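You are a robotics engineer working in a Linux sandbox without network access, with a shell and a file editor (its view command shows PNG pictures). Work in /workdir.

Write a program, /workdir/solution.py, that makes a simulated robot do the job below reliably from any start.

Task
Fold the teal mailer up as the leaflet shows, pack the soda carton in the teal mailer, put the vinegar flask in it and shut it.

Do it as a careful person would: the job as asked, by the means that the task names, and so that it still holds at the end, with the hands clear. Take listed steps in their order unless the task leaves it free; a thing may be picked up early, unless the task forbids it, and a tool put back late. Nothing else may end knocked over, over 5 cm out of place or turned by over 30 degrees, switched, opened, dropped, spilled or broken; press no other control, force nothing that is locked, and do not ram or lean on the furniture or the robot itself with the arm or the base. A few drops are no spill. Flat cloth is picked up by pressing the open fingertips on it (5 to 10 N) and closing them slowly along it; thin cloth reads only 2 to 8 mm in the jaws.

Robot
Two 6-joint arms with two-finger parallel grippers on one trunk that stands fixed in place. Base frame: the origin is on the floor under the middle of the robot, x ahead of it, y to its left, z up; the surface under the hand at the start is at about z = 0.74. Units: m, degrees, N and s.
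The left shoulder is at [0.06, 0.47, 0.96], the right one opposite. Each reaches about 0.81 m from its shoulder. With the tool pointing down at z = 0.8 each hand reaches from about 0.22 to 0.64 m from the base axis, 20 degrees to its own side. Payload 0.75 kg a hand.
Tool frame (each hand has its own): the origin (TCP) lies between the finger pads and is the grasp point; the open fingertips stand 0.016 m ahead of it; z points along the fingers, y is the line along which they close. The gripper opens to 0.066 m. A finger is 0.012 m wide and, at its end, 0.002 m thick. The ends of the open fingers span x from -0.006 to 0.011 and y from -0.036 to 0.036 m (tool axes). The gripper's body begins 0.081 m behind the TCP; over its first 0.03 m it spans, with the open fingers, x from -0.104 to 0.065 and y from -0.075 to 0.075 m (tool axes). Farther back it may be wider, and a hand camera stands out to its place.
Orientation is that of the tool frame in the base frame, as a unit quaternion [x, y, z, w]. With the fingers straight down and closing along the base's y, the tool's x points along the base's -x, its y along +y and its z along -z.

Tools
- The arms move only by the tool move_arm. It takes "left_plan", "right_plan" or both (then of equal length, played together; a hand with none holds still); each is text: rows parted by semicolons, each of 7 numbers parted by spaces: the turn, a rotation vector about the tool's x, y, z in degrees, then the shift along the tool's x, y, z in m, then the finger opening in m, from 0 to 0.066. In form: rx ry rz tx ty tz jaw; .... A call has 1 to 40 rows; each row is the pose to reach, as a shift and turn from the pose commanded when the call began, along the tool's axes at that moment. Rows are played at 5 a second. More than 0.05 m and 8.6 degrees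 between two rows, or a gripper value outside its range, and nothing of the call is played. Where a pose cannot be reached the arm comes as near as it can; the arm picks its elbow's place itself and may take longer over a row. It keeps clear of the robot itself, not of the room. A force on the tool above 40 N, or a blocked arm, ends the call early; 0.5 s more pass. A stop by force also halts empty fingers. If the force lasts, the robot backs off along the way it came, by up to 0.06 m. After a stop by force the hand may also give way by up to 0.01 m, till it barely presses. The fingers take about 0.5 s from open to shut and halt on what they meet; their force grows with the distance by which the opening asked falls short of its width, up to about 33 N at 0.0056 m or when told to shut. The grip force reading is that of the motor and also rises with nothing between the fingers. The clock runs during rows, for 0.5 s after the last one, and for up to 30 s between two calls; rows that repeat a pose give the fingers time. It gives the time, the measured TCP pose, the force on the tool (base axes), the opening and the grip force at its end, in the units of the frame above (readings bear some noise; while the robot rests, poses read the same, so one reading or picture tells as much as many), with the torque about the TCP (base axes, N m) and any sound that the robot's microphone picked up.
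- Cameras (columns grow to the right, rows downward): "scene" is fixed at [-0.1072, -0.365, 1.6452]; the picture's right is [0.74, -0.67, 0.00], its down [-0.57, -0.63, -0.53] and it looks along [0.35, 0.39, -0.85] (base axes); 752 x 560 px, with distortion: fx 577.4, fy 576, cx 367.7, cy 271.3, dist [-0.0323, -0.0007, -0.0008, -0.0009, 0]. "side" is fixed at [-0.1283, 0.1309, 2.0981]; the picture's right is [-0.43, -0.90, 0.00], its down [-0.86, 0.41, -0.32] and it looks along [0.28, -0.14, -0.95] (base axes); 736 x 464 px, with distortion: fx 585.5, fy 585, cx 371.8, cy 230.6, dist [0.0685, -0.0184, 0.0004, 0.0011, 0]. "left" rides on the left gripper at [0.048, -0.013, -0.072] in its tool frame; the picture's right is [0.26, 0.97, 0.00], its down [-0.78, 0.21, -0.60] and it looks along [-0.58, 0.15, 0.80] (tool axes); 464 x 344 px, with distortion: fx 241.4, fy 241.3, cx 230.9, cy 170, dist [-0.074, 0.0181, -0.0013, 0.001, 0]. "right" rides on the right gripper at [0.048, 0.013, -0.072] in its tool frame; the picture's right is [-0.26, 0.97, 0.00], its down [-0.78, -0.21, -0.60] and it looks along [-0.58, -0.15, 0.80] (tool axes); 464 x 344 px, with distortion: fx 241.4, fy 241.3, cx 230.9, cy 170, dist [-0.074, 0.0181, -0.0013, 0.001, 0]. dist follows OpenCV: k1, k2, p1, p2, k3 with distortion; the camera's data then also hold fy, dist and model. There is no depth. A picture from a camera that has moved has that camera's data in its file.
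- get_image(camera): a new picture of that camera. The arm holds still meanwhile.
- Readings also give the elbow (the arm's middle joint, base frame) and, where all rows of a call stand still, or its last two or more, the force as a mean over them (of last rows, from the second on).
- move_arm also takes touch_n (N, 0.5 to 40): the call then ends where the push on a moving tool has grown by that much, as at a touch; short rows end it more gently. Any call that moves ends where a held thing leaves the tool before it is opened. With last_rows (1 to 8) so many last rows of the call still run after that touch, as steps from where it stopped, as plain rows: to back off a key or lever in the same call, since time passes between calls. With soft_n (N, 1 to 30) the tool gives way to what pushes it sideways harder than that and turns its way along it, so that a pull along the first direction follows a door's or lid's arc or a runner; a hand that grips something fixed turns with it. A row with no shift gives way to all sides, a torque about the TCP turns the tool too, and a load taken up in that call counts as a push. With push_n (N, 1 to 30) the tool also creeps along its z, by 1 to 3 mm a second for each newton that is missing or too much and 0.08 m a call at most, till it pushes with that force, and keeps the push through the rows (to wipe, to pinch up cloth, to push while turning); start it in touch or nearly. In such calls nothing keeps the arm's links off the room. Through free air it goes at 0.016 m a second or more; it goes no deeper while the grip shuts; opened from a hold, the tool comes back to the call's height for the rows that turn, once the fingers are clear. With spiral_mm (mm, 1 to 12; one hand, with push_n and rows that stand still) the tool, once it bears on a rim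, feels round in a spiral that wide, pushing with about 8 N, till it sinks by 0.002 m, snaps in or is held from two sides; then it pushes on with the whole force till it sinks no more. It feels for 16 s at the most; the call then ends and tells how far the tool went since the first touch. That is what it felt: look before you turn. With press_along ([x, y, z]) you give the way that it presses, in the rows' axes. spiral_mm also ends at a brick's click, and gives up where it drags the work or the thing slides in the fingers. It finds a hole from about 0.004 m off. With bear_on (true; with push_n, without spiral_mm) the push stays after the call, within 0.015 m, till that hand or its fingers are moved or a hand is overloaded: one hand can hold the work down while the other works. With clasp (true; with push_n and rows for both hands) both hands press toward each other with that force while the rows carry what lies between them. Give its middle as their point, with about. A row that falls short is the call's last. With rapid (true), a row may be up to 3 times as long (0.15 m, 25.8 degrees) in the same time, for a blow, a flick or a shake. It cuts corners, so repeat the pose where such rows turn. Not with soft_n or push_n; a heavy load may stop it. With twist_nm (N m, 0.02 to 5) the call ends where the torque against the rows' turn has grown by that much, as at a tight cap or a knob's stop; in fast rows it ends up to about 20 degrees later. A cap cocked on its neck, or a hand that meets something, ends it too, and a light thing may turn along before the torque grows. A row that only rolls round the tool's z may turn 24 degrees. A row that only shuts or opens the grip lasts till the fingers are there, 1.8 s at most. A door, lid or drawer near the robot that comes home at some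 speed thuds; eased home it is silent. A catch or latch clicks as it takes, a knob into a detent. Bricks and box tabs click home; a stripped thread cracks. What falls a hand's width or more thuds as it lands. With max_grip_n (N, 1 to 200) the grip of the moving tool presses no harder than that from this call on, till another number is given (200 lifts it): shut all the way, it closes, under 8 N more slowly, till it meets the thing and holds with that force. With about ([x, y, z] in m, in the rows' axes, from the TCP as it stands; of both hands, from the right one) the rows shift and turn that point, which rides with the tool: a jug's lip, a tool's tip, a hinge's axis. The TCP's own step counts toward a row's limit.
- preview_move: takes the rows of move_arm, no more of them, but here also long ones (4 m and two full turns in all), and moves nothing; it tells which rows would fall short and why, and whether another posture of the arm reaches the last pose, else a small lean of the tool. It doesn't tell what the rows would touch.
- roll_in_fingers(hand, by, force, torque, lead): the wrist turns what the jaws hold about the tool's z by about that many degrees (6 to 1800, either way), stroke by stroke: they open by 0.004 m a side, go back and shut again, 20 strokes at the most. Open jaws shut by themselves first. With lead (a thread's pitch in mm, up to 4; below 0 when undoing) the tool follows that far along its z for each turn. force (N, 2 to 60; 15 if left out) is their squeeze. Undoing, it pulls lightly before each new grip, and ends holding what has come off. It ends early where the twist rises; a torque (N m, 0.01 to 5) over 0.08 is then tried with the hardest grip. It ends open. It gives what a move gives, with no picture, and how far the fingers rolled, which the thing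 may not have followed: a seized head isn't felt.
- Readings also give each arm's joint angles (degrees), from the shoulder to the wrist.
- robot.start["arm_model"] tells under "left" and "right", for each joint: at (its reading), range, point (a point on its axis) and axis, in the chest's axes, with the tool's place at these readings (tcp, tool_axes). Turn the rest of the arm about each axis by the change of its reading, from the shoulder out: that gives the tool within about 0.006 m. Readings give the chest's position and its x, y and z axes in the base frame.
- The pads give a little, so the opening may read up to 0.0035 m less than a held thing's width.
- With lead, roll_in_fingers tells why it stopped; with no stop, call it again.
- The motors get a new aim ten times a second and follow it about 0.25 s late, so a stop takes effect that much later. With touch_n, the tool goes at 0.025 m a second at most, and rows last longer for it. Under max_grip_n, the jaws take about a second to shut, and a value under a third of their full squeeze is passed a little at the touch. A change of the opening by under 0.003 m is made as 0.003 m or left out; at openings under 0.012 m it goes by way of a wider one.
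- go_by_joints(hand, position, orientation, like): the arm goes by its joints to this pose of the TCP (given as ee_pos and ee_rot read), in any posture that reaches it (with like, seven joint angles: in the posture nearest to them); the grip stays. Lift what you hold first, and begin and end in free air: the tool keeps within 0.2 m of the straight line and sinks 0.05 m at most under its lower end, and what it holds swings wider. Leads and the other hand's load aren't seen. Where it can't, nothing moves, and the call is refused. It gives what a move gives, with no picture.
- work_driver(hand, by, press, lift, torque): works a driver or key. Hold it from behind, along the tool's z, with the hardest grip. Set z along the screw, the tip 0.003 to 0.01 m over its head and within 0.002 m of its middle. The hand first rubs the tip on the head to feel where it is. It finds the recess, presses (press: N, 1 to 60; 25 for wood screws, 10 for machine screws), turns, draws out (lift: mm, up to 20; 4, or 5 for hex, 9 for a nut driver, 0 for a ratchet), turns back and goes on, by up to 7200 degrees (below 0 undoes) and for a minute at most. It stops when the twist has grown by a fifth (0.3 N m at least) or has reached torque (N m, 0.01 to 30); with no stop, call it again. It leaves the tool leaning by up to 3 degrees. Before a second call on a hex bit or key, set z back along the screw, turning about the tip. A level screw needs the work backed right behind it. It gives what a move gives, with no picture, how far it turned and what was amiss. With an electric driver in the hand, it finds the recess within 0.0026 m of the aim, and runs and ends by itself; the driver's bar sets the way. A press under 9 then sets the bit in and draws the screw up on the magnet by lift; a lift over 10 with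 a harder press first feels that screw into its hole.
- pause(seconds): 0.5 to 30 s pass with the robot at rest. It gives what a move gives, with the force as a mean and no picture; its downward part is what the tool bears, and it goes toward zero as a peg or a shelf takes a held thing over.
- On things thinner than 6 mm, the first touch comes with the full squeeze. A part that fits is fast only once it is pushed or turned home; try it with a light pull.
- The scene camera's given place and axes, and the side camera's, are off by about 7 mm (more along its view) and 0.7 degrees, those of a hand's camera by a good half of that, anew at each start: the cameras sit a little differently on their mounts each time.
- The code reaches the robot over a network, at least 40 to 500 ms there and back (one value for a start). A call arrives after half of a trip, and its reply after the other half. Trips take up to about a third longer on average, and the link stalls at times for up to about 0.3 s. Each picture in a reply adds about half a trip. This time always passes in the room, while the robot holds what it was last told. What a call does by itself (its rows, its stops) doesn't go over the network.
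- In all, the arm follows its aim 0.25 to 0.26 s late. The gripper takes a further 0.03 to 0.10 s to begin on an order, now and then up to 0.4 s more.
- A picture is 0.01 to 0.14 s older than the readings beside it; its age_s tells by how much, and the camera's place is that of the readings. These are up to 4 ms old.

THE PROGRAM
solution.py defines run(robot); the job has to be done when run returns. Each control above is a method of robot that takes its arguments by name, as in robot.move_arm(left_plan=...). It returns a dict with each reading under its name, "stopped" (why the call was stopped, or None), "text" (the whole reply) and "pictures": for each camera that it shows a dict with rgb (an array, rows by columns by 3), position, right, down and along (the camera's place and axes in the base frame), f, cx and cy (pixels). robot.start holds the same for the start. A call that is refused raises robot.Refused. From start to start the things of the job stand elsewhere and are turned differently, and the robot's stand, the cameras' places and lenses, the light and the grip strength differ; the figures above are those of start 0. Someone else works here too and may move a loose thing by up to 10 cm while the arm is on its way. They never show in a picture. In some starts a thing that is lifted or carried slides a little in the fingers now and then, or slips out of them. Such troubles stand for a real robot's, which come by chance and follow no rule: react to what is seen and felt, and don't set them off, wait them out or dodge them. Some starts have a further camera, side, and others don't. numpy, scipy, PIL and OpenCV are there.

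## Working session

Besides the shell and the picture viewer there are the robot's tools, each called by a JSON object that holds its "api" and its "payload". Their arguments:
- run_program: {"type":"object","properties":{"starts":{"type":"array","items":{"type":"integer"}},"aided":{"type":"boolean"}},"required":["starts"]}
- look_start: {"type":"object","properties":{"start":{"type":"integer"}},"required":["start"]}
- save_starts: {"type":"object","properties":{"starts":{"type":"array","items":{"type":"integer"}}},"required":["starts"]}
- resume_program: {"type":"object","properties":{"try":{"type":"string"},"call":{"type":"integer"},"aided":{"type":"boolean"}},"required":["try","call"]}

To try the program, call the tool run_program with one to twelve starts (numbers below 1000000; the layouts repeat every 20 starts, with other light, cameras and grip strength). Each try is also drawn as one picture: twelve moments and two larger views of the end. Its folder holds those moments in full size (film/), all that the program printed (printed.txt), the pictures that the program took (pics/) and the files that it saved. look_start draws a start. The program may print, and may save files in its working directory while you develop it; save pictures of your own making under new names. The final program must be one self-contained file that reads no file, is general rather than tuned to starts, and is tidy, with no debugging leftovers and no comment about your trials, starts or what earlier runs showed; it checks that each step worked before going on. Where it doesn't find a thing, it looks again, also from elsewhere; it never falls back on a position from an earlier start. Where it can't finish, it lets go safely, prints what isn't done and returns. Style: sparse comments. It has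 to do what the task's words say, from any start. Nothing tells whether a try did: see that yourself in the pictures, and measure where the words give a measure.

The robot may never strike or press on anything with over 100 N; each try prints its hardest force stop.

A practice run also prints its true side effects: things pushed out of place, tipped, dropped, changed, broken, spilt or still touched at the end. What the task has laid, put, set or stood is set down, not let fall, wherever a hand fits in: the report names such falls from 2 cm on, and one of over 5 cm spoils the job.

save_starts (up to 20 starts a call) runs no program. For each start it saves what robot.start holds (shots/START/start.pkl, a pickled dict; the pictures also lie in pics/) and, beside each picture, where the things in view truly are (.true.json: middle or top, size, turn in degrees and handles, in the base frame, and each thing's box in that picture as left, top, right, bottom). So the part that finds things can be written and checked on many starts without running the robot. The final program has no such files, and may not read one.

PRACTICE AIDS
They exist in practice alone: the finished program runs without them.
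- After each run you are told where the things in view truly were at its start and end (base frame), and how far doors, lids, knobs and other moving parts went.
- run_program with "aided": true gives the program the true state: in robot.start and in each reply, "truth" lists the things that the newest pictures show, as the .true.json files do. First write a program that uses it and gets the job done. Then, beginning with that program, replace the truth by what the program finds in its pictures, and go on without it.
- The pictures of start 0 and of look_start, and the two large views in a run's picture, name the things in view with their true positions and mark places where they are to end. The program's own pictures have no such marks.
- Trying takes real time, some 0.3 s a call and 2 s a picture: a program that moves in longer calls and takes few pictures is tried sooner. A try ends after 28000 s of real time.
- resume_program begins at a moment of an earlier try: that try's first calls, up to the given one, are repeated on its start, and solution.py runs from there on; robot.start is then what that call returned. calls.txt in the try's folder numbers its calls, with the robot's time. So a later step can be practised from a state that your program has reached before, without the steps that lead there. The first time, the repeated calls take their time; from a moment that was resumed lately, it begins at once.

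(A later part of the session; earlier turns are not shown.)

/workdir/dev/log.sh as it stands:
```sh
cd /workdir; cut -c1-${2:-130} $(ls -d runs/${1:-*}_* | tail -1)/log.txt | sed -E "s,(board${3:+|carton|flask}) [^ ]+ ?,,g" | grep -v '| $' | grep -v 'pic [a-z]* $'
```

View /tmp/a.png

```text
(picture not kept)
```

```bash
cd /workdir; python3 dev/mont.py 038 3 1.0 p178 p182 p185 p193 p197 p200; sh dev/log.sh 027 150 1 | head -60
```

```text
1 r 42,-15,18 e -2,1,-1 F 0,0,3 w 0.0 | tilt 0/0 box 342,-20,0.0
2 r 42,-15,3 e -1,2,1 F 3,0,20 w 0.0 | box 343,-19,0.0
6 l 78,90,51 e 2,1,2 F -7,13,11 w 45.7 | LBE 64
7 l 78,102,71 e -1,0,-2 F 9,-9,-3 w 45.0 | LBE 31
8 l 82,53,12 e 2,3,0 F -6,8,5 w 0.0 | LBE 170
9 l 82,136,67 e 0,-1,0 F 7,-6,-5 w 0.0 | LBE 88
15 l 42,15,3 e -2,-3,2 F 2,-2,21 w 0.0 | box 343,-20,0.0
17 r 78,-130,18 e 0,-1,-1 F 1,0,4 w 44.0 | box 343,-21,0.0
19 r 78,-90,51 e 1,1,2 F -4,-9,5 w 44.4 | RBE 68 box 343,-20,0.0
20 r 78,-102,71 e -1,-1,1 F 8,8,-3 w 44.0 | RBE 33
21 r 82,-53,12 e 2,-1,1 F -6,-6,4 w 0.0 | RBE 165 box 344,-20,0.0
22 r 82,-136,67 e 0,0,-1 F 8,5,-4 w 0.0 | RBE 85
23 l 41,16,3 e -2,-3,3 F 0,1,6 w 0.0 | box 344,-21,0.0
24 l 41,36,38 e 0,-1,-1 F 7,-9,-5 w 0.0 | box 344,-20,0.0
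29 r 82,-92,24 e 0,0,0 F 5,4,4 w 1.8 | RBE 86 tilt 0/1
30 r 39,-92,31 e 1,4,3 F -1,2,6 w 1.8 | RBE 83 BW 75 tilt 0/0 box 365,-13,-1.5
31 r 67,-92,34 e 1,0,0 F -6,-7,2 w 1.8 | RBE 85 BW 30 tilt 4/4 box 338,-19,0.5
32 r 82,-92,24 e 0,0,3 F -10,-8,4 w 1.8 | LID 4 tilt 35/37 box 347,-19,0.5
33 l -88,45,115 e 0,1,0 F 0,1,3 w 66.0 | box 348,-19,0.5
35 l -63,45,72 e 3,0,-2 F 0,2,2 w 7.8 | FW 19 BW 23 tilt 28/31 box 344,-19,0.5
36 r 82,-92,24 e 0,0,-1 F -8,-7,2 w 29.8 | FW 18 BW 30 LID 0 tilt 30/29 box 343,-19,0.5
38 r 0,-170,140 e 0,0,-1 F 6,4,-1 w 63.8 | box 343,-19,1.0
39 l -56,45,31 e 0,-2,3 F -6,8,4 w 6.9 | FW 71 tilt 7/8 box 370,-1,-1.0
40 l -41,45,27 e -2,-2,2 F -7,7,4 w 2.2 | FW 113 tilt 5/5 box 368,1,-0.5
41 l -64,45,30 e 0,-1,1 F 5,-10,0 w 1.9 | FW 69 BW 29 tilt 6/7 box 362,0,0.0
42 l -64,45,30 e 1,0,1 F 4,-7,-3 w 39.9 | FW 57 tilt 0/1 box 362,-0,0.0
43 l -76,45,74 e 2,2,-1 F 1,0,-5 w 39.9 | BW 30 tilt 0/0
49 l -53,64,45 e -2,-1,-2 F -8,5,4 w 0.0 | FW 103 box 362,0,0.0
50 l -22,64,32 e -3,2,-1 F -15,10,12 w 0.0 | LFE -17 FW 143 RFE -17 box 362,-0,0.0
51 l -96,64,71 e -1,-1,0 F 6,-8,-4 w 0.0 | LFE -7 FW 74 RFE -7 box 362,0,0.0
53 l -45,85,30 e -4,0,-3 F -8,7,3 w 55.3 | LFE 72 FW 87
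54 l -49,64,30 e 0,2,-2 F -4,8,3 w 27.8 | LFE 143 FW 82
55 l -58,64,30 e 0,0,-1 F 6,-7,-6 w 8.6 | LFE 172 FW 83
56 l -41,86,75 e -1,0,-1 F 0,0,-6 w 62.2 | LFE 91 FW 74
63 r 22,-61,78 e -1,-1,0 F 8,8,-4 w 0.0 | tilt 0/1
64 r 0,-300,130 e 1,1,1 F 7,4,-1 w 66.0 | tilt 0/0 box 363,-0,0.0
65 l -57,45,28 e 0,0,-1 F -6,9,3 w 1.8 | FW 88 BW 29 box 362,0,0.0
66 l -57,76,54 e -1,-1,2 F 4,-6,-3 w 1.8 | LOW 42 LBE 87 tilt 42/63 box 360,23,-1.0
67 l -57,45,28 e 0,0,1 F -5,9,4 w 1.8 | FW 89 LFE 90 LOW 17 tilt 1/1 box 362,1,0.0
68 l -63,45,27 e -1,-1,1 F 4,-9,-4 w 1.8 | FW 76 tilt 1/2 box 360,-1,0.0
69 r -20,-150,110 e 0,2,2 F -4,-5,2 w 66.0 | FW 75 box 362,-1,0.0
72 r 53,-95,35 e 0,-1,0 F 14,12,-4 w 39.9 | box 361,-1,0.0
73 r 53,-95,35 e -1,-1,0 F 7,5,0 w 1.8 | RBE 79
74 l -62,46,27 e 0,0,2 F 3,-3,-4 w 29.8 | FW 74
75 l -73,46,71 e 1,3,1 F 0,0,-5 w 29.8 | box 362,-1,0.0
76 l -20,150,110 e 1,1,0 F 6,-8,-3 w 65.7 | tilt 1/3
78 r 25,-90,13 e 1,1,0 F 0,1,4 w 1.8 | RBE 91 BW 90 tilt 0/1 box 360,1,0.5
79 r 25,-90,13 e 1,1,0 F 0,0,11 w 1.8 | RBE 90 BW 91 box 361,1,0.5
80 pic left box 360,1,0.0
81 l -12,228,12 e -1,0,-1 F -3,2,6 w 0.0 | RBE 91 LOW 16 box 361,1,0.0
83 l -12,203,25 e 0,3,-1 F -2,3,-6 w 0.0 | LWT 1 LOW 22
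84 l -12,187,48 e 2,3,-1 F -2,3,-5 w 0.0 | LIW 4 LWT 5 LOW 32
85 l -12,169,70 e 1,2,-1 F -1,2,-5 w 0.0 | RBE 92 LIW 7 LWT 7 LOW 43 box 359,-0,1.0
86 l -12,143,88 e 0,1,-1 F 0,2,-6 w 0.0 | RBE 93 LWT 8 LOW 57 BW 92 LBE 88 tilt 1/1 box 357,-2,2.5
87 l -12,114,99 e 1,2,0 F -5,8,1 w 0.0 | RBE 94 LWT 7 LLW -1 LOW 72 box 355,-3,3.5
88 l -12,83,99 e 3,2,-2 F -5,9,2 w 0.0 | LIW 9 LWT 10 LLW -5 LOW 87 LBE 89 tilt 0/1
89 l -12,77,89 e 4,3,1 F -4,11,2 w 14.9 | LIW 20 LWT 17 LOW 90 LFE 91 LBE 90 tilt 0/0
90 l -12,85,73 e 3,-4,5 F 1,-2,7 w 50.6 | RBE 95 LWT 27 LIW 35 LLW -4 LFE 92 BW 91 box 354,-4,4.0
91 l -12,84,57 e 3,-4,6 F 3,-2,6 w 54.0 | LIW 61 LBE 89 LFE 91 LLW -3
92 l -12,82,44 e 2,-1,4 F -4,7,5 w 43.5 | LWT 28 LIW 94 LOW 88 LLW -4
```

View /tmp/a.png

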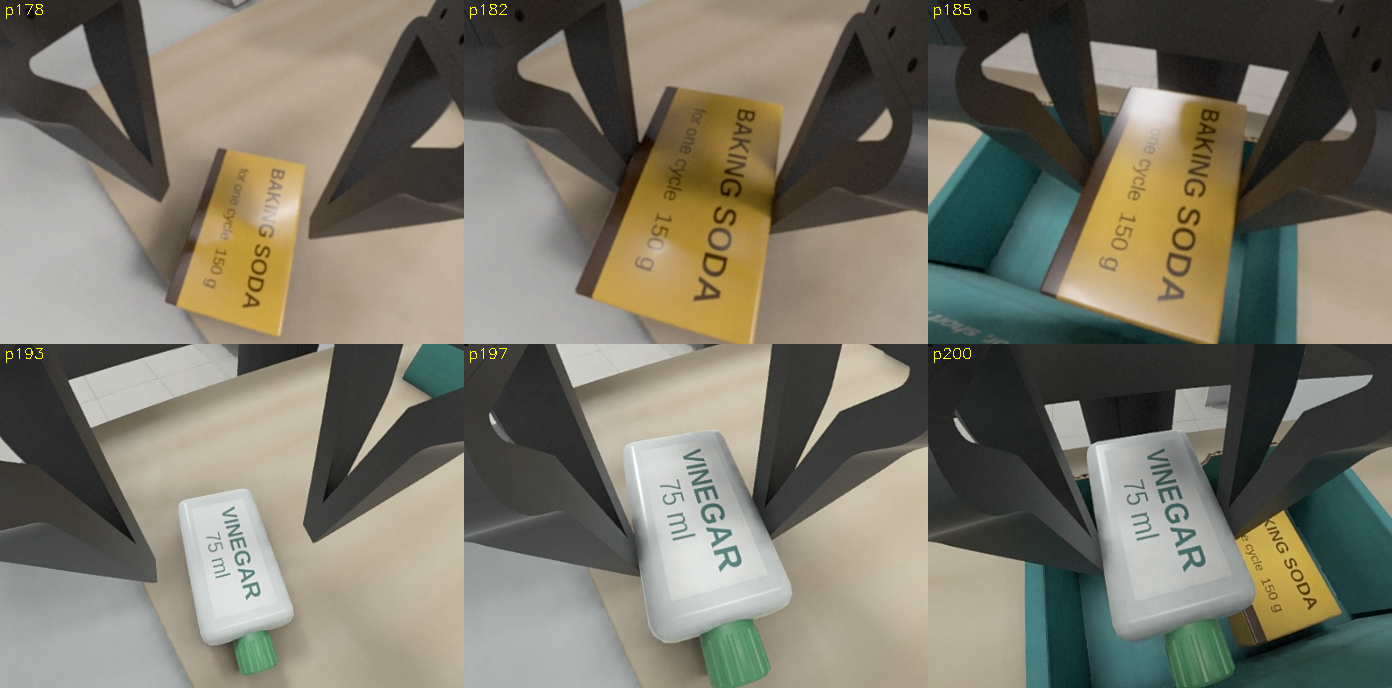

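```bash
cd /workdir; for r in 034 035 036 037; do echo "== $r"; sed -n '/^RESUME/,$p' runs/${r}_*/solution.py | grep -v "^    def \|^        \(for a in arms\|spy.sync()$\|go, reach\|f.reach = \|f.go = \|step(\)\|def experiment\|B, A, box\|f = Folder\|ear = " | cut -c1-220; sh dev/log.sh $r 125 1 | awk '{k=$1; print}' | tail -42; done
```

```text
== 034
RESUME = (30, 97)
        f.reach(arm, f.aim(arm, (-20, 150, 110), 100, (-10, 20), 66), 100); look(arm)
    for a in (A, B): a.halt()
    rig.move({A: [A.aim], B: [B.aim]})
    f.go(B, B.aim.but(force=-8 * Z))
    f.go(B, B.aim.but(force=-14 * Z))
    f.go(B, B.aim.but(jaw=0.0), B.aim.but(jaw=0.0), max_grip_n=12)
    f.go(B, B.aim.but(jaw=0.0), B.aim.but(jaw=0.0), max_grip_n=6)
    f.go(B, B.aim.but(jaw=0.0), B.aim.but(jaw=0.0), max_grip_n=3)
    f.go(B, B.aim.but(jaw=0.0), B.aim.but(jaw=0.0), max_grip_n=200)
    f.let_go(B, 30, 70); view(B)
    f.let_go(A, 30, 60); look(B)
98 l -12,90,12 e 3,-2,5 F -1,1,-3 w 8.6/26 | LOW 90 LIW 109 RBE 93 LWT 70 RFE -12 BW 90 LLW -1 tilt 0/1 
99 l -12,90,12 e 4,-2,5 F -1,0,5 w 8.6/26 | RBE 92 tilt 0/0
101 l -12,90,12 e 4,-2,5 F 2,-2,14 w 8.9/14 | LOW 89 LIW 105 LWT 74 FW 86
102 l -12,90,12 e 3,-1,1 F -1,-1,10 w 9.6/7 | LIW 99 LWT 80 FW 87
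   !! heard : click, click
104 l -12,90,12 e 2,-2,-1 F -1,-1,7 w 8.5/33 | LWT 81
105 l -12,90,12 e 2,1,-1 F 5,-9,-5 w 29.5/0 | LIW 98 tilt 0/1 box 360,-3,2.5
107 l -20,150,110 e 2,-1,0 F 6,-7,-3 w 63.5/0 | box 361,-3,2.5
108 pic left box 360,-3,2.5
109 r 25,-89,16 e -1,-2,-2 F -2,-2,2 w 29.8/0 | RBE 86 tilt 0/0 box 361,-3,2.5
110 r -5,-88,68 e 3,1,1 F 4,8,-5 w 29.8/0 | LID -1 box 360,-3,2.5
== 035
RESUME = (34, 104)
        f.reach(arm, f.aim(arm, (-20, 150, 110), 100, (-10, 20), 66), 100); look(arm)
    f.let_go(A, 30, 60)
    f.lean_lid(A); spy.sync()
    f.front_ear(A); view(A)
    f.let_go(B, 30, 70); f.reach(B, f.aim(B, (0, 300, 130), 100, (0, 10), 66))
    look(A); f.hold_front(A)
    f.heel_over(A); 
    f.let_go(A, 30, 45); view(A); view(B)
    f.hold_side(B); look(A)
    stepwise(f.side_wall, A)
    f.let_go(B, 30, 50); view(B)
105 r 24,-92,16 e -2,-1,-3 F -1,-2,3 w 29.8/0 | LOW 89 LIW 99 RBE 85 LWT 81 RFE -12 BW 90 FW 87 tilt 0/0 
106 r -6,-92,68 e 2,-1,0 F 5,8,-4 w 29.8/0 | LLW -1 LID -1
107 r 25,-50,130 e 1,1,2 F -4,-9,1 w 0.0/26 | box 357,-1,1.0
108 r 95,-50,121 e -5,6,1 F -10,-10,1 w 0.0/26 | LID -25 BW 83
109 r 25,-50,130 e 0,1,1 F 4,10,-2 w 0.0/26 | LID -9 BW 84 tilt 0/1
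110 r -89,-97,30 e -1,-3,-2 F 0,2,4 w 64.0/0 | BW 85 tilt 0/0
111 r -43,-85,30 e -1,-1,-1 F -8,-7,3 w 55.4/1 | LOW 90 RFE 70 FW 91 tilt 0/1 box 358,0,1.5
112 r -47,-64,30 e 3,0,-1 F -4,-7,4 w 27.7/0 | RFE 143 box 359,0,1.5
113 r -57,-64,30 e 4,-1,1 F 8,6,-5 w 9.3/1 | RFE 172 box 359,1,1.5
114 r -39,-86,75 e 1,1,1 F -1,-1,-6 w 62.4/0 | LOW 89 RFE 90 tilt 0/0 box 359,1,1.0
116 pic right LFE 89 LBE 89
117 l -4,90,12 e 3,3,-1 F 4,-6,-5 w 30.2/0 | LIW 98 BW 86 box 358,2,0.5
119 l 0,300,130 e 2,0,1 F 7,-4,-1 w 64.2/0 | box 358,1,0.5
122 r -56,-45,28 e 1,0,0 F 1,1,3 w 30.4/0 | box 358,2,0.5
123 r -56,-45,28 e 1,-1,0 F -1,-4,3 w 1.8/34 | LID -8 tilt 0/1 box 359,2,0.5
124 r -56,-76,54 e -1,1,0 F 4,5,-2 w 1.8/33 | RFE 89 ROW 41 tilt 42/63 box 357,-21,1.5
125 r -56,-45,28 e 0,1,0 F -4,-9,3 w 1.8/33 | ROW 16 tilt 0/1 box 358,4,0.5
126 r -56,-45,28 e 0,0,0 F -4,-9,2 w 29.8/0 | tilt 0/0 box 359,4,1.0
134 l -15,90,35 e 3,0,1 F -1,-1,4 w 8.4/33 | LIW 99 FW 90 tilt 0/1 box 359,2,1.5
135 l -15,90,35 e 3,0,0 F 3,-3,10 w 8.4/34 | box 360,2,1.5
137 r -12,-228,12 e -1,-2,0 F -5,-2,3 w 0.0/25 | box 360,2,1.0
139 r -12,-203,25 e 3,-3,0 F 2,-2,-4 w 0.0/26 | RWT 1 ROW 21 tilt 0/0 box 360,2,1.5
140 r -12,-187,48 e 5,-5,1 F 0,-3,-4 w 0.0/26 | RIW 6 RWT 7 ROW 28
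141 r -12,-169,70 e 7,-4,1 F 1,-3,-4 w 0.0/26 | RIW 9 RWT 10 ROW 40
142 r -12,-143,88 e 5,-2,2 F 1,-2,-4 w 0.0/26 | ROW 56
143 r -12,-114,99 e 4,-2,0 F -4,-7,1 w 0.0/26 | RIW 7 RWT 8 ROW 73 RBE 87 tilt 0/1
144 r -12,-83,99 e 3,-2,0 F -4,-8,1 w 0.0/26 | ROW 90 RFE 90 RBE 90
145 r -12,-77,89 e 3,0,0 F -5,-9,3 w 14.3/0 | RIW 12 RWT 28
146 r -12,-85,73 e 1,2,2 F 1,1,5 w 50.6/0 | RWT 49 tilt 0/0 box 360,3,1.5
147 r -12,-84,57 e 2,1,2 F 1,1,5 w 53.7/1 | RWT 75 RIW 11 ROW 88 RBE 89 box 360,2,1.5
148 r -12,-82,44 e 1,3,3 F -5,-8,4 w 43.3/0 | RWT 98 ROW 89
149 r -12,-81,33 e 2,4,4 F -4,-6,4 w 35.6/1 | RIW 31
150 r -12,-83,21 e 2,3,3 F -3,-4,4 w 30.6/0 | RIW 52 RFE 89 box 360,3,1.5
151 r -12,-84,12 e 2,2,5 F -4,-8,6 w 25.6/2 | RIW 61 box 360,2,1.5
152 r -12,-86,12 e 3,3,5 F 5,6,1 w 22.0/24 | RIW 72 RWT 90 box 360,3,1.5
153 r -12,-90,12 e 3,3,5 F 7,9,-2 w 15.7/12 | RIW 96 RWT 74
154 r -12,-90,12 e 3,-1,4 F 5,7,0 w 8.3/24 | ROW 90 RIW 110 RWT 69
155 r -12,-90,12 e 3,0,5 F 5,6,-1 w 8.3/24 | box 360,3,1.0
159 r -12,-90,12 e 3,0,5 F 6,7,6 w 8.3/24 | RIW 109 RWT 70
160 l -15,92,35 e 3,2,0 F -2,4,3 w 30.4/0 | LIW 98 tilt 0/1 box 360,3,1.5
162 l -20,150,110 e 3,-2,3 F 6,-7,-2 w 66.0/0 | RWT 71 box 360,2,1.5
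== 036
RESUME = (35, 156)
        f.reach(arm, f.aim(arm, (-20, 150, 110), 100, (-10, 20), 66), 100); look(arm)
    seat = B.aim if 0 else A.aim
    f.go(A, seat.but(jaw=0.0085), seat.but(jaw=0.0085), yielding=True)
    rig.wait(1)
    f.go(A, seat, seat, max_grip_n=6, yielding=True)
    f.go(A, seat.but(force=-5 * Z), max_grip_n=200, yielding=True)
    f.let_go(B, 30, 50); view(B)
    for t in spy.truth.values():
        if 'mailer' not in t['name']: print(t)
157 r -12,-90,12 e -3,-1,-5 F 0,0,5 w 9.0/5 | RFE 89 ROW 89 RIW 101 LWT 81 LIW 99 LFE 89 LOW 89 RWT 79 RBE 89 FW 90 LLW -1 ti
159 r -12,-90,12 e -3,-2,-5 F 1,0,4 w 9.0/5 | RIW 100
160 r -12,-90,12 e -3,-1,-5 F 2,7,-4 w 8.2/33 | RIW 101 tilt 0/1
161 l -15,92,35 e 2,1,0 F -2,3,3 w 30.4/0 | LIW 97 box 359,1,1.0
162 l -22,92,85 e 0,0,-1 F 1,0,-5 w 30.4/0 | box 359,0,1.5
{'name': 'soda carton', 'centre': [0.42, 0.328, 0.764], 'size': [0.09, 0.055, 0.03], 'yaw': 124.0, 'tilt': 0, 'foot_top_z': [
{'name': 'vinegar flask', 'centre': [0.389, -0.374, 0.761], 'size': [0.096, 0.046, 0.024], 'yaw': -18.0, 'tilt': 0, 'foot_top
{'name': 'cleaning kit board', 'centre': [0.42, -0.02, 0.744], 'size': [0.8, 0.41, 0.009], 'yaw': -90.0, 'tilt': 0, 'foot_top
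== 037
RESUME = (36, 159)
        f.reach(arm, f.aim(arm, (-20, 150, 110), 100, (-10, 20), 66), 100); look(arm)
    seat = A.aim
    f.go(A, seat.but(jaw=0.016), max_grip_n=200)
    up = seat.shifted(mm(0, 0, 15)).but(jaw=0.016)
    f.go(A, up)
    f.go(A, up.but(jaw=0), up.but(jaw=0), max_grip_n=7, yielding=True)
    rig.wait(0.5)
    f.go(A, seat.shifted(mm(0, 0, 5)).but(force=-8 * Z), speed=0.02, yielding=True)
    f.go(A, seat.but(force=-10 * Z), speed=0.02, yielding=True)
    rig.wait(6)
    f.go(A, seat.but(jaw=0.016, force=0 * Z), max_grip_n=200)
    f.let_go(A, 30, 70); f.let_go(B, 30, 50); view(B); view(A)
160 r -12,-90,12 e -5,-3,-7 F 0,1,4 w 16.2/0 | RFE 90 LWT 81 ROW 90 RIW 100 LIW 99 LFE 90 LOW 90 RWT 80 FW 91 LLW -1 BW 87 ti
161 r -12,-90,27 e 0,0,0 F 0,0,-6 w 16.0/0 | RIW 98 LWT 82 RWT 81 tilt 1/2
   !! heard : click, click
162 r -12,-90,27 e 2,-1,1 F 4,6,0 w 8.6/19 | RWT 82
164 r -12,-90,17 e 3,0,9 F -2,-3,24 w 8.6/19 | tilt 0/0 box 360,2,1.5
167 r -12,-90,12 e 0,-3,-4 F 1,1,1 w 15.7/0 | RIW 97 BW 89 
170 l -15,92,35 e 3,2,0 F -2,2,2 w 30.4/0 | LWT 81 LIW 98
171 l -22,92,85 e -1,0,-1 F 0,0,-5 w 30.4/0 | LID -9
173 pic left RBE 90
175 pic right LBE 90
```

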